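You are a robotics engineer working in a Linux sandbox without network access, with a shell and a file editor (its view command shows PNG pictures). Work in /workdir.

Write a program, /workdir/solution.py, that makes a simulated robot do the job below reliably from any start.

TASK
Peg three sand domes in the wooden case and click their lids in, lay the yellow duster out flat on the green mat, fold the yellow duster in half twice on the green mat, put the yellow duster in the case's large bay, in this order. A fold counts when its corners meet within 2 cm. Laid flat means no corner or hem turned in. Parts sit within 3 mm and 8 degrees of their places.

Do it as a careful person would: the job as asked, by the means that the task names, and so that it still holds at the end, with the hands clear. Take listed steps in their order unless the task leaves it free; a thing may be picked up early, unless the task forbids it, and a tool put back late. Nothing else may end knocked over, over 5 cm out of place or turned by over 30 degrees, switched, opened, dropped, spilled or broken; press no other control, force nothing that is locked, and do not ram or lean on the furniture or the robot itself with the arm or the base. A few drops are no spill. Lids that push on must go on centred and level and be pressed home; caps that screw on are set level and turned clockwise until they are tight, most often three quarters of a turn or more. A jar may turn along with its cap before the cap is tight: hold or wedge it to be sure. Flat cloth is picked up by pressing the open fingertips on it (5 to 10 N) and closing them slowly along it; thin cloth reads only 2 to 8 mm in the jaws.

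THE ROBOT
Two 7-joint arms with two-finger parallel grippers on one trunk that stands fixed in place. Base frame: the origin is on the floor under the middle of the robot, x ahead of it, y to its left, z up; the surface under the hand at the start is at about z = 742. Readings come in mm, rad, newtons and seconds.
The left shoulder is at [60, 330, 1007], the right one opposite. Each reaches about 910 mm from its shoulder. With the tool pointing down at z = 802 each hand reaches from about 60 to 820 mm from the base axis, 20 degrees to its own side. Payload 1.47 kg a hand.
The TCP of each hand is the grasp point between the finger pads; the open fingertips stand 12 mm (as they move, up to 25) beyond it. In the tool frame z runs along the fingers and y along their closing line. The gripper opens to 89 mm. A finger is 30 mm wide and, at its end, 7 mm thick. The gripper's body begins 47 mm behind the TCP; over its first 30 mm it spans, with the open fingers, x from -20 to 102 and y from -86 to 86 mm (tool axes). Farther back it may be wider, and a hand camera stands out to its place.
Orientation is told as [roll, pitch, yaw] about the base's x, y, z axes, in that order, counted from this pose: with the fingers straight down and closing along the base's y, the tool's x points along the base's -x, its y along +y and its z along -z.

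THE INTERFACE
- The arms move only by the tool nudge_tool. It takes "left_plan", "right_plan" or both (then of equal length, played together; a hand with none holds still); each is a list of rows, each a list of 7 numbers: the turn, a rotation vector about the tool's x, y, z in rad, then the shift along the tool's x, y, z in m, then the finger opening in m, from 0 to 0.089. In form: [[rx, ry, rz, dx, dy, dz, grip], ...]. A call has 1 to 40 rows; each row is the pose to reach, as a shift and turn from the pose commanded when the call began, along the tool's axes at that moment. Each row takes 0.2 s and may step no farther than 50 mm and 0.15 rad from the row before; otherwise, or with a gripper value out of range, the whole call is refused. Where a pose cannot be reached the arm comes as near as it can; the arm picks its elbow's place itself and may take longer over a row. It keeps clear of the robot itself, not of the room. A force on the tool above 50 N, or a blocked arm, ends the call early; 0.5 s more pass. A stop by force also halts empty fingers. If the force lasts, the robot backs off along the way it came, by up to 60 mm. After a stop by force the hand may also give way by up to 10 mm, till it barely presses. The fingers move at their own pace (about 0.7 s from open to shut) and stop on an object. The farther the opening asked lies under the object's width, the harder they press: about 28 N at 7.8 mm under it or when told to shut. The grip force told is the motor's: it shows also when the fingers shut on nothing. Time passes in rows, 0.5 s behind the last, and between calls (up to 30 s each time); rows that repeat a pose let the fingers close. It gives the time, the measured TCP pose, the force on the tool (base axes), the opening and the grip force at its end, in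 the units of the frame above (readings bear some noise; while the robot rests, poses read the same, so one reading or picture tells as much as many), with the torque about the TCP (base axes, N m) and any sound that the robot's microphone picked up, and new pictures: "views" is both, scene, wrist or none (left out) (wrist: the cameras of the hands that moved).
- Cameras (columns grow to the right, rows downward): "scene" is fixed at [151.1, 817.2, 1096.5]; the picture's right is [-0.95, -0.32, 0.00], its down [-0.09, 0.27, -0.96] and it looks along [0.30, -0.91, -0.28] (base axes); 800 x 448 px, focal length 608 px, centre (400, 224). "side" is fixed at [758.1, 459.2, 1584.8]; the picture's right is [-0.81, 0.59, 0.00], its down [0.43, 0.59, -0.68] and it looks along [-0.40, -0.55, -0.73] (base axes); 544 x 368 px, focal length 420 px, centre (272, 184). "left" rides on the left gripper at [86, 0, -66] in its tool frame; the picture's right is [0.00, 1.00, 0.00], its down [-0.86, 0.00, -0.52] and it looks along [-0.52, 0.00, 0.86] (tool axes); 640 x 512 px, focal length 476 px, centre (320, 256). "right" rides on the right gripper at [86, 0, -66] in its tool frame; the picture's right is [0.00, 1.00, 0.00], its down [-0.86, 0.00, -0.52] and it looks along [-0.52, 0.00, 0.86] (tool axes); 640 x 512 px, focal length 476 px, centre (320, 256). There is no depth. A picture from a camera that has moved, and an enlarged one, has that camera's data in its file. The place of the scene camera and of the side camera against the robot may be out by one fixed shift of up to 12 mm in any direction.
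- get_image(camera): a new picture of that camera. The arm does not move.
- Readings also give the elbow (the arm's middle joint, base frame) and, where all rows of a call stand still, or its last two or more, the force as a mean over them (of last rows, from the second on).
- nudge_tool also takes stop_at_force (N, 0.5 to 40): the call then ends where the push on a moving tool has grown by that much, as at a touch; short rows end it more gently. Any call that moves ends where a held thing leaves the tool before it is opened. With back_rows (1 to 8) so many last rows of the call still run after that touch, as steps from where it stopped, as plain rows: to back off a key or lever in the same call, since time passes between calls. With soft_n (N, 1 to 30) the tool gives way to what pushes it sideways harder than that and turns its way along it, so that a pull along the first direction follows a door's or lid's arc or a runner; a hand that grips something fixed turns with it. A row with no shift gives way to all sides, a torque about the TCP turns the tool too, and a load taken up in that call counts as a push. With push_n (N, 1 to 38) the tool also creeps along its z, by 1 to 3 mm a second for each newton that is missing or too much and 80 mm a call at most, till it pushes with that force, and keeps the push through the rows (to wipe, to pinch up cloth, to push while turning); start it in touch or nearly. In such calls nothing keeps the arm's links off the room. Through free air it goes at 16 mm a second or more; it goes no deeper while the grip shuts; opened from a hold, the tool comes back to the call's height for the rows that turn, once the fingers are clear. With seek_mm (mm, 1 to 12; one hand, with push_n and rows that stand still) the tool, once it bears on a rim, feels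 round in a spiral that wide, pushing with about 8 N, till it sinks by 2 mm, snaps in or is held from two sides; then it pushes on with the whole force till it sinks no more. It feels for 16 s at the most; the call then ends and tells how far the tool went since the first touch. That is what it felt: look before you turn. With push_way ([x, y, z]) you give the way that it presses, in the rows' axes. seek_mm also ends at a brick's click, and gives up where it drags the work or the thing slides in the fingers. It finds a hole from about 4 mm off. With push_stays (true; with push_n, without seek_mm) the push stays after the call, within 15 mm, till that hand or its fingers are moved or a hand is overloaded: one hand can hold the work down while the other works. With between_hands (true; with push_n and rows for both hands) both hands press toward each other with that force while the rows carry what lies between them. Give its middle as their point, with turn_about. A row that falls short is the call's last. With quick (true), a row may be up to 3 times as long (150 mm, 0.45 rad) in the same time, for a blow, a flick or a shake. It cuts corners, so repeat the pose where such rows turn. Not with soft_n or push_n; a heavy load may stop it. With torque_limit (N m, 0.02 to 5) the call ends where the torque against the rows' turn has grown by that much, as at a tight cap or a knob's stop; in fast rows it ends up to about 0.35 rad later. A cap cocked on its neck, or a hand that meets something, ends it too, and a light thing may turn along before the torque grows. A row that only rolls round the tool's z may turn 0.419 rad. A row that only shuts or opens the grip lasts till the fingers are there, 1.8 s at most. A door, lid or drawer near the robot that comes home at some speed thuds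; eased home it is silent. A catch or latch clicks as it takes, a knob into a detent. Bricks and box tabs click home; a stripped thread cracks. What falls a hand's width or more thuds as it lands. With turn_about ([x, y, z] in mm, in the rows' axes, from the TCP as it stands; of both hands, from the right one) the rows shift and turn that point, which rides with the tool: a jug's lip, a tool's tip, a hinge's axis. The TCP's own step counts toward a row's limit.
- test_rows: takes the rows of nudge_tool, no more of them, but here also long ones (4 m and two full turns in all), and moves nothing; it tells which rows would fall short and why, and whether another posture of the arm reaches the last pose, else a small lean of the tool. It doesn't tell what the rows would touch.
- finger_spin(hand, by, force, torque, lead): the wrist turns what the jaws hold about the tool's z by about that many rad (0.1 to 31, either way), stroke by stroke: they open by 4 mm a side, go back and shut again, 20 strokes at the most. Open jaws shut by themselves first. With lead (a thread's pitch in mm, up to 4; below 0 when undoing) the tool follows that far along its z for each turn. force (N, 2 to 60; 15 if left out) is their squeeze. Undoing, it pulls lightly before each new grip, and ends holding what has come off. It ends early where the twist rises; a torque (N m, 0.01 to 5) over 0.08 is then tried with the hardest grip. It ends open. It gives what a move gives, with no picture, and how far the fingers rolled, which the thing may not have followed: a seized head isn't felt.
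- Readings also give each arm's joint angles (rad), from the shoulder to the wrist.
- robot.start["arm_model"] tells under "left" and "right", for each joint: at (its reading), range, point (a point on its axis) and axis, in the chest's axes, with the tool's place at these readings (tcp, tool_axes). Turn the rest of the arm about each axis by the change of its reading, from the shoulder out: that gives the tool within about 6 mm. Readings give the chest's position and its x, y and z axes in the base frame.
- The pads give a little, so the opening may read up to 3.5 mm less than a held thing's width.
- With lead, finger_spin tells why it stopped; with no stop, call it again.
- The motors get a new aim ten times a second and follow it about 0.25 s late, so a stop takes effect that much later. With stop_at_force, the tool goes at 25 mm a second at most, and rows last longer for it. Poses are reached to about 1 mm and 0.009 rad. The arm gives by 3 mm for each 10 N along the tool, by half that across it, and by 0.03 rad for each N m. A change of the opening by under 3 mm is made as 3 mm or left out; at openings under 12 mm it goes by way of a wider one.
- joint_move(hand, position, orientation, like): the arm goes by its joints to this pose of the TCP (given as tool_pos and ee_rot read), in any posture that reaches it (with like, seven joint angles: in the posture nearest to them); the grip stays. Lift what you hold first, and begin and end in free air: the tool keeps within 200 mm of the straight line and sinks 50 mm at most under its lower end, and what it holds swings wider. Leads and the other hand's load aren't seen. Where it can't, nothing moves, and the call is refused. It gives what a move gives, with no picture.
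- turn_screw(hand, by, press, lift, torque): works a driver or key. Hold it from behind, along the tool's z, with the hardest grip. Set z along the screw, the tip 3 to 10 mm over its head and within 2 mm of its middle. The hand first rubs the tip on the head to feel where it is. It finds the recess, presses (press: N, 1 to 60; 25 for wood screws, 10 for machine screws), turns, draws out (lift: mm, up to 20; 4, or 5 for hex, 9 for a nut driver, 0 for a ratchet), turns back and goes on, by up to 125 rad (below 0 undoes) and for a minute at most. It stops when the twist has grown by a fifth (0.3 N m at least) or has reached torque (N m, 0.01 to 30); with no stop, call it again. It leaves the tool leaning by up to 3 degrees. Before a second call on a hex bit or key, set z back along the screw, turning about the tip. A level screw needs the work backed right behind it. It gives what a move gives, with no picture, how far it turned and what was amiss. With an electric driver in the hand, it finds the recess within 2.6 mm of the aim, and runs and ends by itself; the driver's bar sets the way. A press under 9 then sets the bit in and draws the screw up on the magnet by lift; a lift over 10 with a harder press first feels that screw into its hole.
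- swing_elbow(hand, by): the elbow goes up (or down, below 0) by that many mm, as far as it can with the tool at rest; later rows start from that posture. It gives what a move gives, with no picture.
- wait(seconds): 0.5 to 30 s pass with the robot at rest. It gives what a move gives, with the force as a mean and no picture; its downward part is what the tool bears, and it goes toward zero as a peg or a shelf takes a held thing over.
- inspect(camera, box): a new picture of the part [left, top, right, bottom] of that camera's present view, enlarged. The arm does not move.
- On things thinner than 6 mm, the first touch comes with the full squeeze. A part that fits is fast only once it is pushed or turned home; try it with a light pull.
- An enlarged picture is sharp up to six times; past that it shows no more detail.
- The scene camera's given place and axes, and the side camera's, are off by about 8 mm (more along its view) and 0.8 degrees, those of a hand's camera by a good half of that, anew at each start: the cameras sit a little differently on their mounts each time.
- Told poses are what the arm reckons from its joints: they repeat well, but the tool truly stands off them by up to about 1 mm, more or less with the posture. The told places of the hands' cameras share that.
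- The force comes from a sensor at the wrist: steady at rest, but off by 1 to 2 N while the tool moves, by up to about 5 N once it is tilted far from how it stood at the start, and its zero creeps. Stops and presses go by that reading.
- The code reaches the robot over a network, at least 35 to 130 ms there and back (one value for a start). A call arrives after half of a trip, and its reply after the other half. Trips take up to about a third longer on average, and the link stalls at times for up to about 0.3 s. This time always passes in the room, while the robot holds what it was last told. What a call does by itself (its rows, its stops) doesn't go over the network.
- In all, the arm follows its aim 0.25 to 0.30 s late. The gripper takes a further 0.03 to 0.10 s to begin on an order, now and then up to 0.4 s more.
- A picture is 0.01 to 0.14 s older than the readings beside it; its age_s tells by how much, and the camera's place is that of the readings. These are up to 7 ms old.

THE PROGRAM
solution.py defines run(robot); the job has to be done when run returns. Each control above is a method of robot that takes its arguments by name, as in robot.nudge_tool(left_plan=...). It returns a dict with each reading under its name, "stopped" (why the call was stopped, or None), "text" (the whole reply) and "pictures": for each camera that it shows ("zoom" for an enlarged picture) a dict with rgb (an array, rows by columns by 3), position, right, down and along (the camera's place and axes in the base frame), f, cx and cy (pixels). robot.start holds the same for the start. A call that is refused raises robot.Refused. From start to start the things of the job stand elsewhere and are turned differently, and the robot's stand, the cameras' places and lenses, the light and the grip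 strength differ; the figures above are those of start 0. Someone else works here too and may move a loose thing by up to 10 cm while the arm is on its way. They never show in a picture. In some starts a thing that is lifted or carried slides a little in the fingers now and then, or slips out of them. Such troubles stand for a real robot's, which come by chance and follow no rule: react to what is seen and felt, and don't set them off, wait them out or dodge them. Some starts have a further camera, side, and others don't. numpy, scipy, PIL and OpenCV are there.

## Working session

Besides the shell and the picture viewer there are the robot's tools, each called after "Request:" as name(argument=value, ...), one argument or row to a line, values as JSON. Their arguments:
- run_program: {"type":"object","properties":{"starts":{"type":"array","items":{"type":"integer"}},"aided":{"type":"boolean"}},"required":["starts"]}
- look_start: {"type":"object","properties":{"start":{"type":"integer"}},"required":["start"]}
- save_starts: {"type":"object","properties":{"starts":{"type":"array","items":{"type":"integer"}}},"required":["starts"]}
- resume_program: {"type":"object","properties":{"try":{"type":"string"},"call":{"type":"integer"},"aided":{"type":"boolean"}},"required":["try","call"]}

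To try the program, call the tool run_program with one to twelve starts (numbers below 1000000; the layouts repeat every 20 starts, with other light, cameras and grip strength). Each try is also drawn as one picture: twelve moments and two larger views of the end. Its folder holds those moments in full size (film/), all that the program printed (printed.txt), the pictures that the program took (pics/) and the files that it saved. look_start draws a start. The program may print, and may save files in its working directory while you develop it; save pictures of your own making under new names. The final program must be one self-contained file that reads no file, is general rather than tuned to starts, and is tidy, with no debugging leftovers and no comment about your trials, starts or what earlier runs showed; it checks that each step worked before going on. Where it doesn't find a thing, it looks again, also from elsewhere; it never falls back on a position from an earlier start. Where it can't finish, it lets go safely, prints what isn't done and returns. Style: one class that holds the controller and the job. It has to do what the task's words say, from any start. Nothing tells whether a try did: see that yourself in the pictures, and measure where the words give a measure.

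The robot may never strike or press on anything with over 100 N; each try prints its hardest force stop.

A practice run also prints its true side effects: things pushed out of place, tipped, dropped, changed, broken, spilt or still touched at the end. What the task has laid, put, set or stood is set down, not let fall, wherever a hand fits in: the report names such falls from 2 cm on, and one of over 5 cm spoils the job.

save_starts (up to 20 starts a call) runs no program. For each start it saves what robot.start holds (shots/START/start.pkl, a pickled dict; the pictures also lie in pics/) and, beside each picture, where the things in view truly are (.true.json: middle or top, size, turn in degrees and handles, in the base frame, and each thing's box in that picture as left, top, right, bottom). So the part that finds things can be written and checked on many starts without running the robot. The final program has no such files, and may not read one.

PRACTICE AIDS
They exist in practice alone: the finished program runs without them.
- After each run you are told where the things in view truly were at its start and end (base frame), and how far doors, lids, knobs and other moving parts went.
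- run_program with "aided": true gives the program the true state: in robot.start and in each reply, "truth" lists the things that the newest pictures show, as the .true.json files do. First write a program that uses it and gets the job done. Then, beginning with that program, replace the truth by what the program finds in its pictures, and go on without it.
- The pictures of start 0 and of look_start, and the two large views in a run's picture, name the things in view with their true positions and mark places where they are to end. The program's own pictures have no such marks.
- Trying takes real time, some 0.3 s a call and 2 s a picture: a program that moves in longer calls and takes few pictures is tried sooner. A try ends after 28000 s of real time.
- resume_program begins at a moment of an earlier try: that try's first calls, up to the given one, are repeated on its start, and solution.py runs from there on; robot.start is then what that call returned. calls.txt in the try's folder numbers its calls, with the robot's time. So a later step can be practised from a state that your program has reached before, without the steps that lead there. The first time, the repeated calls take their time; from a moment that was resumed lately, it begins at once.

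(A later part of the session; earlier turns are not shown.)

```bash
cd /workdir; cat src/c_vision.py src/z_debug.py src/y_state.py src/x_full.py src/x_run.py src/x_parts.py tools/build.sh tools/ed.py tools/mockfold.py tools/sum.py
```

```text
    # ------------------------------------------------------------------ pictures

    def picture(self, hand, name=None, box=None):
        """A picture of a hand's camera, or an enlarged part of it, with the camera's true place."""
        if box is None:
            reply = self.robot.get_image(camera=hand)
            self.truth = reply.get('truth', self.truth)  #dbg
            told = reply['pictures'][hand]
        else:
            told = self.robot.inspect(camera=hand, box=box)['pictures']['zoom']
        pic = {k: np.array(told[k], float) for k in ('position', 'right', 'down', 'along', 'f')}
        pic.update(rgb=np.asarray(told['rgb']), cx=told['cx'] - 0.5, cy=told['cy'] - 0.5, hand=hand)
        if box is None:
            self.lenses[hand] = pic['f'], pic['cx'], pic['cy'], *pic['rgb'].shape[1::-1]
        pic = self.mounted(pic, self.mounts[hand])
        if name: self.keep(pic, name + '_' + hand)  #dbg
        return pic

    def zoom(self, hand, aim, half, name=None):
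        """An enlarged picture of all that lies within half of aim."""
        f, cx, cy, width, height = self.lenses[hand]
        x, y, z = (aim - self.read(hand, 'tool_pos')) @ self.tool_axes(hand) - CAMERA
        down, along = -x * np.cos(CAMERA_TILT) - z * np.sin(CAMERA_TILT), z * np.cos(CAMERA_TILT) - x * np.sin(CAMERA_TILT)
        size = np.minimum(np.array([1.25, 1]) * half * f / along, [width / 2, height / 2])
        middle = np.clip([cx + f * y / along, cy + f * down / along], size, [width, height] - size)
        return self.picture(hand, name, [int(v) for v in (*(middle - size), *(middle + size))])

    @staticmethod
    def mounted(pic, error):
        """The picture with its camera shifted (mm) and turned (mrad) along the camera's own axes."""
        axes = np.stack([pic['right'], pic['down'], pic['along']], 1)
        right, down, along = (axes @ Rotation.from_rotvec(error[3:] / 1000).as_matrix()).T
        return dict(pic, position=pic['position'] + axes @ error[:3], right=right, down=down, along=along)

    @staticmethod
    def tints(pic, blur=1.0):
        """How much redder and bluer than the mat each pixel is, and its log brightness against the mat's."""
        log = np.log(cv2.GaussianBlur(pic['rgb'].astype(np.float32), (0, 0), blur) + 3)
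        red, blue = log[..., 0] - log[..., 1], log[..., 2] - log[..., 1]
        lit = log[..., 1] > np.log(35)
        mat = lit & (red < np.percentile(red[lit], 4) + 0.12)
        return red - np.median(red[mat]), blue - np.median(blue[mat]), log[..., 1] - np.median(log[..., 1][mat])

    def duster_mask(self, pic):
        red, blue, _ = self.tints(pic)
        yellow = ((blue < -0.33) & (red > 0.25) & (red < 0.62 - 0.08 * blue)).astype(np.uint8)
        count, labels = cv2.connectedComponents(cv2.morphologyEx(yellow, cv2.MORPH_OPEN, np.ones((6, 6), np.uint8)))
        deep = np.bincount(labels[(blue < -0.65) & (labels > 0)], minlength=count)
        if deep.max() < 300:
            return None
        mask = (labels == deep.argmax()).astype(np.uint8)
        rim = yellow | ((blue < -0.08) & (red > 0.42) & (red < 0.6))
        for _ in range(7):
            mask = cv2.dilate(mask, np.ones((3, 3), np.uint8)) & rim
        return cv2.morphologyEx(mask, cv2.MORPH_CLOSE, np.ones((3, 3), np.uint8))

    def duster_shape(self, pic, z=TABLE + 2):
        """The duster's outline seen from above, in steps of 2 mm anticlockwise, with its tips."""
        mask = self.duster_mask(pic)
        if mask is None:
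            return None
        pixels = max(cv2.findContours(mask, cv2.RETR_EXTERNAL, cv2.CHAIN_APPROX_NONE)[0], key=cv2.contourArea)[:, 0]
        points = on_plane(pic, pixels, z)[:, :2]
        points = sum(np.roll(points, k, 0) for k in (-1, 0, 1)) / 3
        area = cv2.contourArea(points.astype(np.float32), True)
        ring = np.r_[points, points[:1]][::1 if area > 0 else -1]
        run = np.r_[0, np.cumsum(norm(np.diff(ring, axis=0)))]
        line = np.stack([np.interp(np.arange(0, run[-1] - 1, 2.0), run, ring[:, k]) for k in (0, 1)], 1)
        cut = ~self.in_view(pic, pixels)
        return SimpleNamespace(line=line, area=abs(area), centre=line.mean(0), tips=self.tips(line),
                               cut=points[cut].mean(0) if cut.sum() > 3 else None, rucks=self.rucks(pic, mask, z))

    @staticmethod
    def rucks(pic, mask, z):
        """The places well within the duster's outline where its shading shows a ridge or the edge of a layer."""
        scale = pic['f'] * -pic['along'][2] / (pic['position'][2] - z)
        shade = cv2.GaussianBlur(np.log(pic['rgb'][..., :2].astype(np.float32).mean(2) + 3), (0, 0), 1.6 * scale)
        slope = np.hypot(cv2.Sobel(shade, -1, 1, 0), cv2.Sobel(shade, -1, 0, 1)) / 8 * scale
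        steep = (slope > max(0.026, 6 * np.median(slope[mask > 0]))) & (cv2.distanceTransform(mask, cv2.DIST_L2, 5) > 17 * scale)
        return on_plane(pic, np.argwhere(steep & (steep.sum() > 20 * scale ** 2))[:, ::-1], z)[:, :2]

    @staticmethod
    def in_view(pic, pixels):
        """Which pixels of a hand camera lie clear of the picture's border and of the open fingers."""
        height, width = pic['rgb'].shape[:2]
        u, v = pixels[..., 0], pixels[..., 1]
        x, y = abs(u - pic['cx']) / pic['f'], (v - pic['cy']) / pic['f']
        return (u > 1) & (v > 1) & (u < width - 2) & (v < height - 2) & ~((y > 0.225) & (x > np.maximum(0.46 - 0.35 * (y - 0.225), 0.39)))

    @staticmethod
    def tips(line):
        """The outline's sharp bends, each with its two straight edges and how well it passes for a real corner."""
        count = len(line)
        before, after = np.roll(line, 14, 0) - line, np.roll(line, -14, 0) - line
        angles = np.arctan2(cross(after, before), (before * after).sum(1)) % (2 * np.pi)
        least = np.min([np.roll(angles, k) for k in range(-8, 9)], 0)
        found = []
        for i in np.flatnonzero((angles < 2.4) & (angles <= least)):
            edges = []
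            for way in (1, -1):
                points = line[(i + way * np.arange(3, min(170, count // 2))) % count]
                n = 8
                while n < len(points) and abs(cross(points[:n] - points[0], unit(points[n] - points[0]))).max() < 2.5 + 0.02 * n:
                    n += 1
                near = points[:max(8, min(n - 4, 35))]
                along = np.linalg.svd(near - near.mean(0))[2][0]
                edges.append(SimpleNamespace(through=near.mean(0), length=2.0 * n + 4, points=points,
                                             along=along * np.sign(along @ (near[-1] - near[0]))))
            a, b = edges
            angle = np.arctan2(cross(a.along, b.along), a.along @ b.along) % (2 * np.pi)
            corner = line[i]
            if abs(angle - np.pi / 2) < 0.7:
                corner = a.through + a.along * cross(b.through - a.through, b.along) / cross(a.along, b.along)
            blunt = norm(line - corner).min()
            real = (np.exp(-((angle - np.pi / 2) / 0.22) ** 2 - (max(blunt - 3, 0) / 4) ** 2)
                    * min(1, min(a.length, b.length) / 60))
            found.append(SimpleNamespace(index=i, point=line[i], corner=corner, angle=angles[i], edges=edges, real=real,
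                                         blunt=blunt, inward=unit(unit(before[i]) + unit(after[i]))))
        return found

    def square_of(self, shape):
        """The four-sided figure that the outline follows: its corners, and how far the outline leaves it."""
        corners = cv2.boxPoints(cv2.minAreaRect(shape.line.astype(np.float32))).astype(float)
        corners = corners[::1 if cross(corners[1] - corners[0], corners[2] - corners[1]) > 0 else -1]
        for _ in range(2):
            along = unit(np.roll(corners, -1, 0) - corners)
            inside = cross(along, shape.line[:, None] - corners)
            sides = []
            for k in range(4):
                points = shape.line[abs(inside).argmin(1) == k]
                if len(points) < 20:
                    return None
                x = cv2.fitLine(points.astype(np.float32), cv2.DIST_HUBER, 0, 0.01, 0.01)[:, 0].astype(float)
                sides.append((x[2:], x[:2]))
            if any(abs(cross(sides[k - 1][1], sides[k][1])) < 0.5 for k in range(4)):
                return None
            corners = np.array([p + u * cross(q - p, v) / cross(u, v) for (p, u), (q, v) in zip(sides, np.roll(sides, 1, 0))])
        inside = cross(unit(np.roll(corners, -1, 0) - corners), shape.line[:, None] - corners)
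        return SimpleNamespace(line=shape.line, rucks=shape.rucks, corners=corners, centre=corners.mean(0),
                               sides=norm(np.roll(corners, -1, 0) - corners),
                               wavy=abs(inside).min(1).max(), blunt=norm(shape.line[:, None] - corners).min(0),
                               skew=abs(norm(corners[0] - corners[2]) - norm(corners[1] - corners[3])))

    def log(self, *a, **k):
        print('%6.1f' % self.reply["t"], *a, flush=True, **k)
    def notes(self):
        return [l[:100] for l in self.reply['text'].split('\n') if not l.startswith(('hardest', 'left_', 'right_', 'chest', 't:', 'truth', 'stops so', 'hardest', 'left joints', 'right joints', 'stopped in'))]
    def say(self, tag, hands):
        self.log(tag, ' | '.join('%s %s o%s F%s w%s ff%s' % (h[0], self.read(h, 'tool_pos').tolist(), np.round(self.attitude[h], 2).tolist(), self.read(h, 'wrist_force').tolist(), self.read(h, 'width'), self.read(h, 'finger_force')) for h in hands), *self.notes())
    def watch(self):
        r = self.reply
        if r['t'] > self.mode.get('limit', 1e9): raise KeyError('time limit')
        with open('track.txt', 'a') as f:
            f.write(json.dumps({k: (np.asarray(v).tolist() if k != 'text' else [l for l in v.split('\n') if not l.startswith(('left_', 'right_', 'chest', 't:', 'truth'))]) for k, v in r.items() if k not in ('pictures', 'truth')}) + '\n')
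        if r['stopped'] and 'as much as was asked' not in r['stopped']: self.log('STOPPED', r['stopped'], self.notes())
    def keep(self, pic, name):
        self.shots += 1
        name = 'p%02d_%s' % (self.shots, name)
        Image.fromarray(np.asarray(pic['rgb'])).save(name + '.png')
        d = {k: np.asarray(v).tolist() for k, v in pic.items() if k not in ('rgb', 'soft')}; d['truth'] = self.truth; d['t'] = self.reply['t']
        if name.endswith('_right'): self.log('PIC', name)
        json.dump(d, open(name + '.json', 'w'))
    def thing(self, name):
        found = [t for t in self.truth or [] if t['name'] == name]
        return found[0] if found else None
    def cloth_truth(self):
        d = self.thing('yellow duster')
        if d:
            c = np.array(d['own_corners'])
            self.log('  TRUE corners', np.round(c).astype(int).tolist(), 'open', d['lies_open'], 'top', d['top_z'], 'dist', [int(norm(c[i] - c[j])) for i, j in ((0, 1), (1, 2), (2, 3), (3, 0), (0, 2), (1, 3))])


    def tell(self, tag, part):
        near = [t for t in self.truth or [] if t['name'].endswith(part.solid.kind)]
        t = min(near, key=lambda t: norm(t['centre'] - part.centre)) if near else None
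        self.log(tag, part.solid.kind, np.round(part.centre, 1), 'tilt %.1f az %.2f match %.2f score %.0f' % (np.degrees(part.tilt), bearing(part.axis), part.match, part.score), 'true %s %s' % (t['centre'], t['tilt']) if t and tag[:3] in ('top', 'bot') else '')

    def show(self, name):
        shape = self.find_duster(name); q = self.square_of(shape)
        self.log('SHAPE', name, 'area', round(shape.area), q and ('sides', np.round(q.sides).tolist(), 'wavy', round(q.wavy), 'blunt', np.round(q.blunt).tolist(), 'skew', round(q.skew)))
        return q

    def setup(self, name):
        s = self.STATES[name]
        self.mounts = dict(zip(HANDS, np.array(s['cal']).reshape(2, 6)))
        self.mat, self.near_x, self.case = np.array(s['mat']), s['near'], np.array(s['case'])
        self.wall, self.left_y = self.mat[1] - 30, self.case[1] - 170

    def peek(self, aim, half, name, camera='scene'):
        if not hasattr(self, 'fixed'):
            self.fixed = {k: np.array(v) for k, v in self.robot.get_image(camera=camera)['pictures'][camera].items() if k in ('position', 'right', 'down', 'along', 'f', 'cx', 'cy')}
        c = project(self.fixed, aim); size = np.array([1.5, 1]) * half * self.fixed['f'] / norm(aim - self.fixed['position'])
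        c = np.clip(c, size, np.array([800, 448]) - size)
        told = self.robot.inspect(camera=camera, box=[int(v) for v in (*(c - size), *(c + size))])['pictures']['zoom']
        self.shots += 1
        Image.fromarray(np.asarray(told['rgb'])).save('p%02d_%s.png' % (self.shots, name))

    def true_corners(self, tag, name=None):
        self.picture('right', name)
        if name: self.picture('left', name)
        c = np.array(self.thing('yellow duster')['own_corners'])
        self.log('  TRUE', tag, np.round(c - UP * TABLE).astype(int).tolist())
        return c

    def gaps(self, tag):
        d = self.thing('yellow duster')
        if d:
            c = np.array(d['own_corners']); dist = norm(c[:, None] - c)
            self.log('GAPS', tag, np.round(c - [*c[:, :2].mean(0), TABLE]).astype(int).tolist(), 'near', np.round(np.sort(dist, 1)[:, 1]).tolist(), 'max %.0f' % dist.max())

    def fold_test(self, square, stage=0):
        if stage < 1:
            self.first_fold(square)
            square = self.show('fold1'); self.gaps('fold1')
        if stage < 2:
            self.second_fold(square)
        elif stage < 3:
            self.smooth(self.hem_of(square, np.array([1.0, 0])), 'left', TABLE)
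        square = self.show('fold2'); self.gaps('fold2')
        self.zoom('right', at(square.centre, TABLE), 110, 'zoom2')
        if self.mode['one']:
            self.stow_by_one(square)
        else:
            self.slide(square, np.array([self.near_x + 90, self.left_y - 85]))
            square = self.show('slid'); self.gaps('slid')
            self.stow(square)
        self.travel({'left': (*self.view_pose('left', at(self.case[:2] + [37, 0], TABLE), 400, -1.5 * np.pi), 89), 'right': self.rest_pose('right')}, 860)
        self.picture('left', 'bay'); self.gaps('bay')

    def brief(self, s):
        return s and 'cost %.2f gap %.0f %s' % (s.cost, s.gap, [np.round(a, 2).tolist() for a in s.attitudes.values()])
    STATES = {'021_start20': {'cal': [2.9, -2.0, 9.7, 10.4, 2.1, 3.0, 3.6, 6.9, 0.2, -13.9, 0.4, 5.2], 'mat': [189.0, -602.0], 'near': 330.0, 'case': [390.32, 51.23, -0.0]}, '021_start21': {'cal': [-0.4, -1.5, 2.1, -8.7, 5.9, 7.9, 4.1, -0.4, 0.4, 1.1, -12.5, -0.0], 'mat': [197.0, -610.0], 'near': 330.0, 'case': [389.37, 49.31, 0.0]}, '021_start22': {'cal': [-1.4, 0.0, -3.3, 5.5, 1.6, 3.2, -0.7, -2.0, -1.0, 0.8, -1.5, -2.5], 'mat': [194.0, -509.0], 'near': 370.32478616262205, 'case': [389.79, 150.84, 0.0]}, '021_start23': {'cal': [1.4, 4.6, 2.7, -0.2, -0.3, -3.9, 4.7, -3.7, 3.4, 3.3, -8.9, 7.8], 'mat': [188.0, -510.0], 'near': 369.9152364411365, 'case': [388.62, 150.36, 0.0]}, '021_start25': {'cal': [-0.8, 2.1, -9.8, 3.1, 4.9, -5.7, 2.4, -0.7, 10.1, -1.7, 5.4, 3.1], 'mat': [297.0, -506.0], 'near': 372.0925955263482, 'case': [489.51, 149.26, 0.0]}, '021_start26': {'cal': [5.9, 0.3, -0.1, -3.1, 2.8, -0.6, -4.7, -4.2, -13.2, -6.4, -4.3, 1.7], 'mat': [252.0, -660.0], 'near': 330.0, 'case': [439.66, 0.68, 0.0]}, '021_start30': {'cal': [-2.4, -2.9, -6.9, 4.2, 5.6, -2.6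, -2.1, -1.6, 7.3, 4.7, -5.6, -1.3], 'mat': [295.0, -515.0], 'near': 367.6157217007981, 'case': [490.76, 149.31, -0.0]}, '021_start33': {'cal': [2.3, 5.2, -1.3, -8.5, 4.1, 8.5, 0.7, 3.1, -2.8, 3.0, 4.8, 4.9], 'mat': [305.0, -602.0], 'near': 330.0, 'case': [489.41, 50.45, -0.0]}, '021_start34': {'cal': [-1.0, 2.7, -2.3, -3.6, 3.0, -10.4, -0.5, -1.8, 2.5, 10.7, 1.4, 1.6], 'mat': [240.0, -459.0], 'near': 395.26978742300867, 'case': [439.69, 199.42, -0.0]}, '021_start35': {'cal': [1.0, 1.6, 0.2, 3.8, 1.6, 3.3, 0.2, -7.1, -0.3, -2.2, 2.6, -1.0], 'mat': [346.0, -455.0], 'near': 397.6615797151521, 'case': [540.14, 200.76, 0.0]}, '021_start37': {'cal': [0.1, -2.0, 12.6, -4.0, -3.2, -2.2, -0.3, -3.7, 2.2, -0.6, -0.6, 5.5], 'mat': [296.0, -607.0], 'near': 330.0, 'case': [491.23, 52.13, -0.0]}, '021_start38': {'cal': [-3.0, 2.4, 7.3, -1.6, 9.7, -6.7, -2.6, 0.7, 12.7, 0.2, -2.1, -1.8], 'mat': [344.0, -466.0], 'near': 392.04135430282736, 'case': [539.77, 201.33, -0.0]}}
    MODEL = {'left': {'at': [0.08692, 0.09774, 0.39706, 1.79559, -0.03979, 1.25681, -2.64714], 'range': [[-3.05433, 3.05433], [-2.02458, 2.05949], [-3.05433, 3.05433], [-0.05236, 3.15905], [-3.05433, 3.05433], [-1.65806, 3.10669], [-3.05433, 3.05433]], 'point': [[60.0, 330.0, 0.0], [60.0, 330.0, 0.0], [88.5, 327.5, 291.6], [134.7, 303.1, 286.9], [444.0, 139.9, 254.5], [444.0, 139.9, 254.5], [510.8, 103.8, 157.4]], 'axis': [[0.0, 0.0, -1.0], [0.0868, 0.9962, 0.0], [-0.0973, 0.0085, -0.9952], [0.4634, 0.8853, -0.0378], [-0.8369, 0.4513, 0.3096], [0.4747, 0.8802, 0.0001], [0.0006, -0.0005, 1.0]], 'slides': [False, False, False, False, False, False, False], 'tcp': [510.7, 103.9, 7.6], 'tool_axes': [[-1.0, 0.0002, 0.0006], [0.0002, 1.0, 0.0005], [-0.0006, 0.0005, -1.0]]}, 'right': {'at': [1.31964, -0.71209, -0.7271, 2.10731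, -0.4489, 1.60256, -2.43089], 'range': [[-3.05433, 3.05433], [-2.02458, 2.05949], [-3.05433, 3.05433], [-0.05236, 3.15905], [-3.05433, 3.05433], [-1.65806, 3.10669], [-3.05433, 3.05433]], 'point': [[60.0, -330.0, 0.0], [60.0, -330.0, 0.0], [12.4, -515.4, 221.8], [53.6, -495.4, 247.4], [333.2, -298.9, 328.4], [333.2, -298.9, 328.4], [390.8, -249.2, 231.5]], 'axis': [[0.0, 0.0, 1.0], [-0.9686, 0.2486, 0.0], [-0.1624, -0.6329, 0.757], [-0.5986, 0.6731, 0.4343], [0.7572, 0.6523, 0.0327], [-0.6527, 0.7576, 0.0006], [0.0004, 0.0011, -1.0]], 'slides': [False, False, False, False, False, False, False], 'tcp': [390.9, -249.1, 81.7], 'tool_axes': [[-1.0, -0.0005, -0.0004], [-0.0005, 1.0, 0.0011], [0.0004, 0.0011, -1.0]]}}


    MODE = dict(parts=12, film=False, rounds=45, over=2, attempts=1, height=65, cant=0.0, deep=27, limit=760)
    hints = []

    def test(self):
        self.mode = dict(self.MODE)
        self.survey()
        self.look_over()
        pick = int(abs(self.mounts['left'][0]) * 1000)
        while self.reply['t'] < self.mode['limit'] - 150:
            pick += 1
            self.mode.update(cant=(0.0, 0.025)[pick % 2])
            self.log('MODE', self.mode)
            self.log('DONE', self.put_duster_away())
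        self.travel({h: self.rest_pose(h) for h in HANDS}, 860)


def run(robot):
    import traceback, io, contextlib
    if 'arm_model' not in robot.start:
        print('no model', list(robot.start)); robot.start['arm_model'] = Job.MODEL
    job = Job(robot)
    with open('log.txt', 'w') as f, contextlib.redirect_stdout(f):
        try:
            job.test()
        except Exception:
            print(traceback.format_exc())
    print('real %.0f' % (time.time() - job.t0))

    def test(self):
        self.mode = dict(parts=7)
        self.survey()
        self.log('domes', self.fit_parts(DOME, self.pegged, self.peg_dome))
        if all(self.pegged): self.log('lids', self.fit_parts(LID, self.lidded, self.click_lid))
        self.travel({h: self.rest_pose(h) for h in HANDS}, 860)


def run(robot):
    import traceback, io, contextlib
    job = Job(robot)
    with open('log.txt', 'w') as f, contextlib.redirect_stdout(f):
        try:
            job.test()
        except Exception:
            print(traceback.format_exc())
    print('real %.0f' % (time.time() - job.t0), job.pegged, job.lidded)
#!/bin/bash
# build.sh experiment-file
cd /workdir/src; cat a_head.py a_solid.py b_job.py b_motion.py c_vision.py c_fit.py $(ls d_*.py 2>/dev/null) $(ls e_*.py) z_debug.py y_state.py $1 x_run.py > ../solution.py; python3 -c "import ast;ast.parse(open('/workdir/solution.py').read())"
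grep -oE "^    def \w+" ../solution.py | sort | uniq -d | sed 's/^/DUPLICATE/'
import re
def sub(f,a,b):
    f='/workdir/src/'+f; s=open(f).read(); assert s.count(a)==1,(f,a,s.count(a)); open(f,'w').write(s.replace(a,b))
def meth(f,name,new):
    f='/workdir/src/'+f; s=open(f).read()
    m=re.search(r'(    @staticmethod\n)?    def '+name+r'\(.*?(?=\n    def |\n    @static|\n    # ---|\Z)',s,re.S); assert m,name
    open(f,'w').write(s[:m.start()]+new.strip('\n')+'\n'+s[m.end():] if new else s[:m.start()]+s[m.end()+1:])
import sys; sys.path[:0]=['/workdir','/workdir/tools']
from mock import *
import os; os.chdir('/workdir/tmp')
for k in map(int,sys.argv[1:]):
    m=Mock(k); j=Job(m); m.job=j; j.say=lambda *a:None; j.keep=lambda *a:None; j.cloth_truth=lambda:None; j.peek=lambda *a:None; j.thing0=j.thing; j.gaps=lambda *a:None; j.zoom=lambda *a:None; j.true_corners=lambda *a:None
    j.log=lambda *a,**k:(print(*a,**k) if a[0][:6] in os.environ.get('SHOW','astrid stance elbow MISS way').split() else None)
    c=j.thing('wooden case')['centre']; x0=max(c[0]-166,330+0.5*max(0,c[1]-70)); yl=c[1]-170; o=np.array([x0,yl])
    j.case=np.r_[c[:2],0.]; j.mat=j.case[:2]-[191,660]; j.wall=j.mat[1]-30; j.near_x=x0; j.left_y=yl
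    j.mode=dict(j.MODE,film=False,**eval(os.environ.get('M','{}'))); j.outline_seen=lambda *a:np.zeros((0,2))
    print('=====',k,c); j.posture('left',*j.rest_pose('left')[:2]); j.posture('right',*j.rest_pose('right')[:2]); t=time.time()
    dx=float(os.environ.get('DX',35))
    j.corner_of=lambda o,g,*a:g; j.lower_hem=lambda hem,o,i:(o,i)
    dy=float(os.environ.get('DY',75)); fx=float(os.environ.get('FX',0))
    m.polys=[rect(o+[fx+156,-187],0,312,330),rect(o+[dx+156,-dy-83],0,312,165),rect(o+[dx+232,-dy-83],0,160,165),*[rect(np.array([max(min(c[0]+37,np.sqrt(675**2-(503-c[1])**2)-20),x0+65),c[1]-253]),0,160,165)]*2,*[rect(j.case[:2]+[37,0],0,160,165)]*2]
    j.thing=lambda n:dict(own_corners=np.zeros((4,3))); j.look_over=lambda:None; j.refine_box=lambda p,h,t,c:c
    print(j.put_duster_away(),'cpu',time.time()-t,'margin',m.marg)
import sys,re,glob
for d in sorted(glob.glob('/workdir/runs/%s*'%sys.argv[1])):
    L=open(d+'/log.txt').read().split('\n'); out=[]
    for l in L:
        m=re.search(r"MODE.*cant': ([\d.]+)",l)
        if m: out.append('[c%s]'%m.groups())
        m=re.search(r'ROUND after (\S+) area (\d+)',l)
        if m: out.append('%s'%m[1] if m[1]!='inf' and int(m[1])<100 else '(%d%%)'%(int(m[2])/1030))
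        m=re.search(r' DO (.*)',l)
        if m: out.append(m[1].replace(' ','_').replace('stroke','S').replace('again','s').replace('hem','H')+'>')
        if 'TROUBLE' in l or 'MISS' in l or 'RELAY' in l or 'STOPPED' in l or 'Error' in l: out.append('{'+l.strip()[:70]+'}')
        if l.endswith('FLAT'): out.append('\n   FLAT@'+l.split()[0])
        m=re.search(r'GAPS (\w+) .* near (\[.*\]) max (\d+)',l)
        if m: out.append('%s:%s'%(m[1],m[3] if int(m[3])<250 else sorted(set(map(int,eval(m[2]))))))
    print(d[-2:],' '.join(out).replace('> ','>'))
```

```bash
cd /workdir; for d in runs/046*; do echo == ${d##*_}; grep -E "MODE|GAPS (freed|ironed|raw|slid|fold2|bay|released|fold1)|corners \[" $d/log.txt | grep -v TRUE | sed -E "s/MODE.*'cant': ([0-9.]+).*/cant \1/; s/array//g; s/  +/ /g" | cut -c1-150; done 2>/dev/null | head -150
```

```text
== start100
 36.5 cant 0.0
 268.5 corners [ 365. -163.] 336 {'left': ([ 372.63976294, -180.84272735]), 'right': ([ 709.01204422, -194.90696972])}
 278.4 GAPS released [[159, -12, 12], [166, -9, 1], [-159, 15, 1], [-166, 7, 6]] near [13.0, 13.0, 12.0, 12.0] max 332
 292.8 GAPS ironed [[164, -15, 10], [168, -13, 1], [-163, 17, 1], [-169, 10, 6]] near [10.0, 10.0, 10.0, 10.0] max 338
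 305.1 GAPS ironed [[163, -18, 10], [169, -18, 1], [-163, 22, 1], [-170, 14, 6]] near [11.0, 11.0, 12.0, 12.0] max 340
 308.9 GAPS fold1 [[163, -18, 10], [169, -18, 1], [-163, 22, 1], [-170, 14, 6]] near [11.0, 11.0, 12.0, 12.0] max 340
 365.5 cant 0.025
 678.1 corners [ 365. -163.] 307 {'left': ([ 364.31829629, -180.59437883]), 'right': ([ 677.36923758, -186.26761092])}
 688.6 GAPS released [[-156, 7, 4], [156, 0, 1], [150, -2, 8], [-151, -5, 7]] near [13.0, 9.0, 9.0, 13.0] max 312
 703.2 GAPS ironed [[-158, 6, 4], [153, 0, 1], [156, -1, 11], [-152, -5, 7]] near [13.0, 10.0, 10.0, 13.0] max 314
 715.3 GAPS ironed [[-156, 5, 1], [152, -2, 1], [156, -3, 11], [-152, -1, 4]] near [8.0, 10.0, 10.0, 8.0] max 312
 719.2 GAPS fold1 [[-156, 5, 1], [152, -2, 1], [156, -3, 11], [-152, -1, 4]] near [8.0, 10.0, 10.0, 8.0] max 312
== start101
 40.1 cant 0.025
 270.8 corners [ 365. -170.] 334 {'left': ([ 378.04286979, -196.40601597]), 'right': ([ 712.35301898, -227.39795315])}
 282.4 corners [ 365. -170.] 334 {'left': ([ 379.84656526, -197.30168048]), 'right': ([ 713.55631745, -229.05309812])}
 291.4 cant 0.0
== start104
 29.5 cant 0.0
 199.2 corners [ 365. -165.] 334 {'left': ([ 371.08858255, -191.27535521]), 'right': ([ 706.18055599, -201.65111169])}
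 208.0 GAPS released [[168, -5, 1], [168, -4, 3], [-168, 1, 3], [-168, 7, 1]] near [2.0, 2.0, 6.0, 6.0] max 337
 222.4 GAPS ironed [[168, -6, 1], [169, -5, 3], [-169, 2, 3], [-167, 9, 1]] near [2.0, 2.0, 8.0, 8.0] max 338
 234.6 GAPS ironed [[168, -3, 1], [168, -2, 3], [-170, -1, 3], [-167, 5, 1]] near [2.0, 2.0, 7.0, 7.0] max 338
 238.4 GAPS fold1 [[168, -3, 1], [168, -2, 3], [-170, -1, 3], [-167, 5, 1]] near [2.0, 2.0, 7.0, 7.0] max 338
 288.0 GAPS freed [[2, 12, 1], [-4, 14, 4], [9, -6, 1], [-7, -20, 39]] near [7.0, 7.0, 19.0, 43.0] max 50
 298.6 GAPS raw [[2, 12, 1], [-4, 14, 4], [9, -6, 1], [-7, -20, 39]] near [7.0, 7.0, 19.0, 43.0] max 50
 313.4 GAPS slid [[1, 11, 1], [-5, 15, 4], [10, -7, 1], [-6, -18, 37]] near [8.0, 8.0, 20.0, 41.0] max 47
 323.3 GAPS ironed [[-5, 6, 1], [-11, 11, 4], [13, -13, 1], [2, -3, 17]] near [8.0, 8.0, 22.0, 20.0] max 34
 334.2 GAPS ironed [[-6, 6, 1], [-12, 10, 4], [13, -13, 1], [5, -4, 16]] near [8.0, 8.0, 19.0, 19.0] max 34
 337.2 GAPS fold2 [[-6, 6, 1], [-12, 10, 4], [13, -13, 1], [5, -4, 16]] near [8.0, 8.0, 19.0, 19.0] max 34
 378.2 GAPS freed [[-1, 5, 7], [-6, 7, 8], [8, -17, 7], [-2, 5, 26]] near [5.0, 5.0, 24.0, 19.0] max 31
 381.8 GAPS bay0 [[-1, 5, 7], [-6, 7, 8], [8, -17, 7], [-2, 5, 26]] near [5.0, 5.0, 24.0, 19.0] max 31
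 392.3 GAPS ironed [[-4, -1, 7], [-9, 1, 9], [12, -8, 7], [0, 9, 21]] near [6.0, 6.0, 17.0, 17.0] max 25
 394.5 GAPS bay [[-4, -1, 7], [-9, 1, 9], [12, -8, 7], [0, 9, 21]] near [6.0, 6.0, 17.0, 17.0] max 25
 394.5 cant 0.025
== start106
 37.3 cant 0.025
 244.4 corners [ 365. -213.] 326 {'left': ([ 346.0577145 , -237.48196489]), 'right': ([ 681.49308524, -220.91634356])}
 255.0 GAPS released [[164, 14, 1], [160, 10, 4], [-160, -4, 1], [-164, -20, 1]] near [7.0, 7.0, 16.0, 16.0] max 331
 270.9 GAPS ironed [[163, 14, 1], [161, 12, 4], [-160, -6, 1], [-164, -21, 1]] near [4.0, 4.0, 16.0, 16.0] max 329
 284.4 GAPS ironed [[164, 4, 1], [158, 4, 5], [-158, 5, 1], [-162, -13, 1]] near [7.0, 7.0, 18.0, 18.0] max 326
 288.4 GAPS fold1 [[164, 4, 1], [158, 4, 5], [-158, 5, 1], [-162, -13, 1]] near [7.0, 7.0, 18.0, 18.0] max 326
 315.1 GAPS fold1 [[166, 14, 1], [160, 16, 4], [-164, -9, 1], [-161, -22, 1]] near [7.0, 7.0, 13.0, 13.0] max 331
 365.1 GAPS freed [[5, 9, 1], [0, 11, 5], [-2, -6, 32], [-3, -13, 31]] near [7.0, 7.0, 7.0, 7.0] max 38
 376.2 GAPS raw [[5, 9, 1], [0, 11, 5], [-2, -6, 32], [-3, -13, 31]] near [7.0, 7.0, 7.0, 7.0] max 38
 391.9 GAPS slid [[5, 5, 1], [0, 9, 5], [-1, -5, 28], [-4, -10, 28]] near [8.0, 8.0, 6.0, 6.0] max 32
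 403.5 GAPS ironed [[6, -3, 1], [2, 2, 5], [-8, 6, 17], [2, -6, 10]] near [8.0, 8.0, 16.0, 9.0] max 23
 416.0 GAPS ironed [[5, -4, 1], [1, 2, 5], [-7, 6, 15], [1, -4, 12]] near [8.0, 8.0, 14.0, 9.0] max 21
 419.2 GAPS fold2 [[5, -4, 1], [1, 2, 5], [-7, 6, 15], [1, -4, 12]] near [8.0, 8.0, 14.0, 9.0] max 21
 468.4 GAPS freed [[1, -1, 10], [0, 5, 8], [0, 3, 13], [-2, -6, 28]] near [5.0, 5.0, 5.0, 18.0] max 23
 472.2 GAPS bay0 [[1, -1, 10], [0, 5, 8], [0, 3, 13], [-2, -6, 28]] near [5.0, 5.0, 5.0, 18.0] max 23
 482.7 GAPS ironed [[-2, -9, 8], [-4, 0, 7], [6, 5, 8], [0, 5, 18]] near [10.0, 10.0, 11.0, 11.0] max 17
 485.0 GAPS bay [[-2, -9, 8], [-4, 0, 7], [6, 5, 8], [0, 5, 18]] near [10.0, 10.0, 11.0, 11.0] max 17
 485.0 cant 0.0
== start107
 29.6 cant 0.025
 240.1 corners [ 383. -121.] 335 {'left': ([ 399.98268072, -144.89976759]), 'right': ([ 735.71486802, -165.56807524])}
 250.3 GAPS released [[-170, 12, 7], [-164, 13, 1], [170, -15, 1], [162, -9, 2]] near [9.0, 9.0, 10.0, 10.0] max 341
 265.2 GAPS ironed [[-170, 11, 7], [-164, 12, 1], [170, -14, 1], [165, -9, 2]] near [9.0, 9.0, 7.0, 7.0] max 341
 277.9 GAPS ironed [[-170, 11, 6], [-164, 13, 1], [169, -15, 1], [164, -10, 2]] near [8.0, 8.0, 7.0, 7.0] max 340
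 281.9 GAPS fold1 [[-170, 11, 6], [-164, 13, 1], [169, -15, 1], [164, -10, 2]] near [8.0, 8.0, 7.0, 7.0] max 340
 310.1 GAPS fold1 [[-163, -8, 7], [-166, 2, 2], [168, -2, 1], [162, 8, 1]] near [12.0, 12.0, 12.0, 12.0] max 334
 338.7 GAPS fold1 [[-167, -16, 5], [-164, -4, 1], [170, 4, 1], [161, 16, 1]] near [13.0, 13.0, 15.0, 15.0] max 338
 388.6 GAPS freed [[6, 1, 5], [9, -4, 22], [-2, -5, 1], [-12, 7, 1]] near [11.0, 18.0, 11.0, 16.0] max 32
 397.6 GAPS raw [[6, 1, 5], [9, -4, 22], [-2, -5, 1], [-12, 7, 1]] near [11.0, 18.0, 11.0, 16.0] max 32
 413.2 GAPS slid [[6, 1, 5], [8, -3, 22], [-2, -5, 1], [-10, 7, 2]] near [11.0, 18.0, 11.0, 14.0] max 29
 423.5 GAPS ironed [[7, 2, 1], [8, 4, 62], [-3, -9, 1], [-11, 3, 1]] near [15.0, 61.0, 14.0, 14.0] max 64
 435.0 GAPS ironed [[9, 1, 1], [2, 12, 8], [-2, -13, 1], [-10, 0, 1]] near [15.0, 15.0, 15.0, 15.0] max 26
 438.2 GAPS fold2 [[9, 1, 1], [2, 12, 8], [-2, -13, 1], [-10, 0, 1]] near [15.0, 15.0, 15.0, 15.0] max 26
 494.1 GAPS freed [[35, 46, 7], [32, 54, 11], [-23, -64, 7], [-45, -34, 7]] near [9.0, 9.0, 37.0, 37.0] max 130
 496.9 GAPS bay0 [[35, 46, 7], [32, 54, 11], [-23, -64, 7], [-45, -34, 7]] near [9.0, 9.0, 37.0, 37.0] max 130
 509.0 GAPS ironed [[38, 52, 7], [31, 65, 16], [-24, -73, 7], [-46, -43, 7]] near [17.0, 17.0, 37.0, 37.0] max 149
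 511.5 GAPS bay [[38, 52, 7], [31, 65, 17], [-24, -73, 7], [-46, -43, 7]] near [18.0, 18.0, 37.0, 37.0] max 149
 514.7 cant 0.0
 751.4 corners [ 383. -121.] 333 {'left': ([ 375.25534913, -150.94673432]), 'right': ([ 710.5299805 , -151.98861688])}
== start108
 28.6 cant 0.025
 387.6 corners [406. -63.] 338 {'left': ([413.62088413, -86.26926885]), 'right': ([ 742.52653136, -109.17688253])}
 397.4 GAPS released [[-166, 12, 3], [-167, 12, 1], [166, -16, 1], [168, -10, 2]] near [2.0, 2.0, 6.0, 6.0] max 336
 410.8 GAPS ironed [[-166, 12, 3], [-168, 12, 1], [165, -15, 1], [168, -10, 2]] near [3.0, 3.0, 6.0, 6.0] max 337
 421.1 GAPS ironed [[-166, 13, 3], [-167, 13, 1], [165, -15, 1], [168, -11, 2]] near [2.0, 2.0, 5.0, 5.0] max 336
 425.1 GAPS fold1 [[-166, 13, 3], [-167, 13, 1], [165, -15, 1], [168, -11, 2]] near [2.0, 2.0, 5.0, 5.0] max 336
 453.1 GAPS fold1 [[-165, -10, 3], [-163, -2, 1], [164, 0, 1], [163, 12, 1]] near [8.0, 8.0, 12.0, 12.0] max 329
 500.9 GAPS freed [[24, 4, 9], [0, -25, 16], [-12, 4, 1], [-12, 16, 1]] near [37.0, 35.0, 12.0, 12.0] max 45
 509.7 GAPS raw [[24, 4, 9], [0, -25, 16], [-12, 4, 1], [-12, 16, 1]] near [37.0, 35.0, 12.0, 12.0] max 45
 524.4 GAPS slid [[25, 7, 15], [-5, -24, 9], [-10, 3, 1], [-9, 15, 1]] near [38.0, 29.0, 12.0, 12.0] max 44
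 534.5 GAPS ironed [[5, 7, 1], [4, -20, 11], [-6, 1, 1], [-4, 13, 1]] near [11.0, 25.0, 12.0, 11.0] max 35
 545.5 GAPS ironed [[24, 2, 3], [-11, -10, 9], [-7, -1, 1], [-6, 10, 1]] near [31.0, 13.0, 11.0, 11.0] max 37
 548.6 GAPS fold2 [[24, 2, 3], [-11, -10, 9], [-7, -1, 1], [-6, 10, 1]] near [31.0, 13.0, 11.0, 11.0] max 37
 590.8 GAPS freed [[51, 45, 7], [13, 46, 25], [-12, -65, 7], [-52, -26, 7]] near [42.0, 42.0, 56.0, 56.0] max 127
 593.7 GAPS bay0 [[51, 45, 7], [13, 46, 25], [-12, -65, 7], [-52, -26, 7]] near [42.0, 42.0, 56.0, 56.0] max 127
 596.9 cant 0.0
== start110
 28.2 cant 0.025
 238.0 cant 0.0
 293.8 corners [407. -64.] 326 {'left': ([407.45978382, -98.92330617]), 'right': ([ 743.443087, -110.28955 ])}
 304.6 GAPS released [[168, -4, 1], [162, -2, 5], [-162, 0, 4], [-167, 6, 4]] near [7.0, 7.0, 8.0, 8.0] max 335
 318.0 GAPS ironed [[165, -7, 1], [162, -4, 4], [-161, 3, 4], [-166, 9, 4]] near [5.0, 5.0, 8.0, 8.0] max 331
 329.3 GAPS ironed [[170, -10, 1], [166, -7, 4], [-170, 5, 4], [-165, 11, 4]] near [6.0, 6.0, 8.0, 8.0] max 340
 333.1 GAPS fold1 [[170, -10, 1], [166, -7, 4], [-170, 5, 4], [-165, 11, 4]] near [6.0, 6.0, 8.0, 8.0] max 340
 382.1 GAPS freed [[3, 5, 1], [-1, 10, 4], [3, 0, 18], [-4, -16, 24]] near [7.0, 7.0, 18.0, 18.0] max 33
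 392.3 GAPS raw [[3, 5, 1], [-1, 10, 4], [3, 0, 18], [-4, -16, 24]] near [7.0, 7.0, 18.0, 18.0] max 33
 406.9 GAPS slid [[2, 6, 1], [-3, 10, 4], [2, 2, 17], [-2, -16, 24]] near [7.0, 7.0, 16.0, 20.0] max 33
 417.7 GAPS ironed [[2, -4, 1], [-3, 0, 4], [4, 0, 7], [-2, 4, 17]] near [7.0, 7.0, 7.0, 12.0] max 18
 428.6 GAPS ironed [[1, -2, 1], [-4, 1, 4], [3, 0, 8], [0, 0, 17]] near [7.0, 7.0, 8.0, 9.0] max 16
 432.5 GAPS fold2 [[1, -2, 1], [-4, 1, 4], [3, 0, 8], [0, 0, 17]] near [7.0, 7.0, 8.0, 9.0] max 16
 478.3 GAPS freed [[1, -6, 7], [-1, -2, 13], [5, 3, 21], [-5, 4, 29]] near [7.0, 7.0, 11.0, 13.0] max 25
 481.2 GAPS bay0 [[1, -6, 7], [-1, -2, 13], [5, 3, 21], [-5, 4, 29]] near [7.0, 7.0, 11.0, 13.0] max 25
 491.4 GAPS ironed [[-2, -2, 7], [-1, 0, 8], [5, 5, 12], [-2, -4, 26]] near [2.0, 2.0, 9.0, 18.0] max 19
 493.5 GAPS bay [[-2, -2, 7], [-1, 0, 8], [5, 5, 12], [-2, -4, 26]] near [2.0, 2.0, 9.0, 18.0] max 19
 496.7 cant 0.025
 700.4 corners [407. -64.] 310 {'left': ([393.18701584, -89.45287164]), 'right': ([708.71461019, -79.40739926])}
 709.5 GAPS released [[148, 15, 1], [-163, -9, 1], [-135, -5, 7], [151, -1, 6]] near [17.0, 29.0, 29.0, 17.0] max 314
 722.8 GAPS ironed [[147, 15, 1], [-163, -11, 1], [-136, -7, 7], [152, 2, 3]] near [14.0, 28.0, 28.0, 14.0] max 315
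 733.2 GAPS ironed [[151, 14, 1], [-159, -8, 1], [-148, -7, 4], [155, 2, 5]] near [13.0, 11.0, 11.0, 13.0] max 314
 737.0 GAPS fold1 [[151, 14, 1], [-159, -8, 1], [-148, -7, 4], [155, 2, 5]] near [13.0, 11.0, 11.0, 13.0] max 314
== start111
 28.1 cant 0.025
 271.3 corners [430. -10.] 334 {'left': ([424.95761735, -54.03017817]), 'right': ([757.61224941, -46.96525232])}
 281.7 GAPS released [[171, 2, 3], [165, 6, 1], [-171, -5, 1], [-165, -3, 3]] near [7.0, 7.0, 7.0, 7.0] max 342
 294.8 GAPS ironed [[170, 2, 4], [163, 6, 1], [-170, -5, 1], [-164, -3, 3]] near [9.0, 9.0, 7.0, 7.0] max 340
 305.4 GAPS ironed [[171, 0, 4], [164, 4, 1], [-170, -3, 1], [-165, -2, 3]] near [9.0, 9.0, 5.0, 5.0] max 341
 309.3 GAPS fold1 [[171, 0, 4], [164, 4, 1], [-170, -3, 1], [-165, -2, 3]] near [9.0, 9.0, 5.0, 5.0] max 341
 358.4 GAPS freed [[0, 12, 3], [-7, 18, 1], [9, -16, 43], [-3, -14, 30]] near [9.0, 9.0, 18.0, 18.0] max 56
 368.6 GAPS raw [[0, 12, 3], [-7, 18, 1], [9, -16, 43], [-3, -14, 30]] near [9.0, 9.0, 18.0, 18.0] max 56
 382.9 GAPS slid [[-4, 9, 3], [-11, 14, 1], [5, -5, 37], [9, -17, 28]] near [9.0, 9.0, 16.0, 16.0] max 46
 394.3 GAPS ironed [[-8, 5, 3], [-16, 9, 1], [10, -3, 7], [15, -12, 4]] near [9.0, 9.0, 11.0, 11.0] max 38
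 405.4 GAPS ironed [[-8, 5, 3], [-15, 10, 1], [10, -4, 6], [14, -12, 3]] near [9.0, 9.0, 9.0, 9.0] max 36
 408.7 GAPS fold2 [[-8, 5, 3], [-15, 10, 1], [10, -4, 6], [14, -12, 3]] near [9.0, 9.0, 9.0, 9.0] max 36
 461.1 GAPS freed [[31, 2, 9], [-66, -73, 7], [15, 42, 7], [19, 28, 7]] near [29.0, 123.0, 15.0, 15.0] max 141
 463.9 GAPS bay0 [[31, 2, 9], [-66, -73, 7], [15, 42, 7], [19, 28, 7]] near [29.0, 123.0, 15.0, 15.0] max 141
 469.5 cant 0.0
== start112
 31.2 cant 0.0
== start115
 27.3 cant 0.025
== start116
 29.1 cant 0.025
 197.8 corners [406. -67.] 324 {'left': ([406.8672095 , -95.35803504]), 'right': ([ 741.94611852, -107.31939506])}
 207.0 GAPS released [[168, -2, 1], [157, -2, 3], [-156, 0, 3], [-170, 4, 3]] near [11.0, 11.0, 15.0, 15.0] max 338
 220.8 GAPS ironed [[167, -1, 1], [158, -1, 3], [-156, -1, 3], [-169, 3, 3]] near [9.0, 9.0, 14.0, 14.0] max 336
 231.3 GAPS ironed [[169, -4, 1], [161, -4, 3], [-164, 6, 3], [-167, 3, 2]] near [8.0, 8.0, 4.0, 4.0] max 336
 236.0 GAPS fold1 [[169, -4, 1], [161, -4, 3], [-164, 6, 3], [-167, 3, 2]] near [8.0, 8.0, 4.0, 4.0] max 336
 293.8 GAPS freed [[3, 12, 1], [-5, 12, 3], [3, -7, 19], [0, -16, 22]] near [8.0, 8.0, 10.0, 10.0] max 35
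 305.7 GAPS raw [[3, 12, 1], [-5, 12, 3], [3, -7, 19], [0, -16, 22]] near [8.0, 8.0, 10.0, 10.0] max 35
 320.2 GAPS slid [[2, 11, 1], [-6, 11, 3], [3, -7, 19], [1, -16, 22]] near [8.0, 8.0, 10.0, 10.0] max 34
 330.3 GAPS ironed [[1, 7, 1], [-7, 7, 3], [3, -2, 11], [2, -13, 13]] near [8.0, 8.0, 11.0, 11.0] max 24
 341.4 GAPS ironed [[0, 6, 1], [-8, 6, 3], [4, -4, 9], [3, -9, 12]] near [8.0, 8.0, 6.0, 6.0] max 21
 344.7 GAPS fold2 [[0, 6, 1], [-8, 6, 3], [4, -4, 9], [3, -9, 12]] near [8.0, 8.0, 6.0, 6.0] max 21
```

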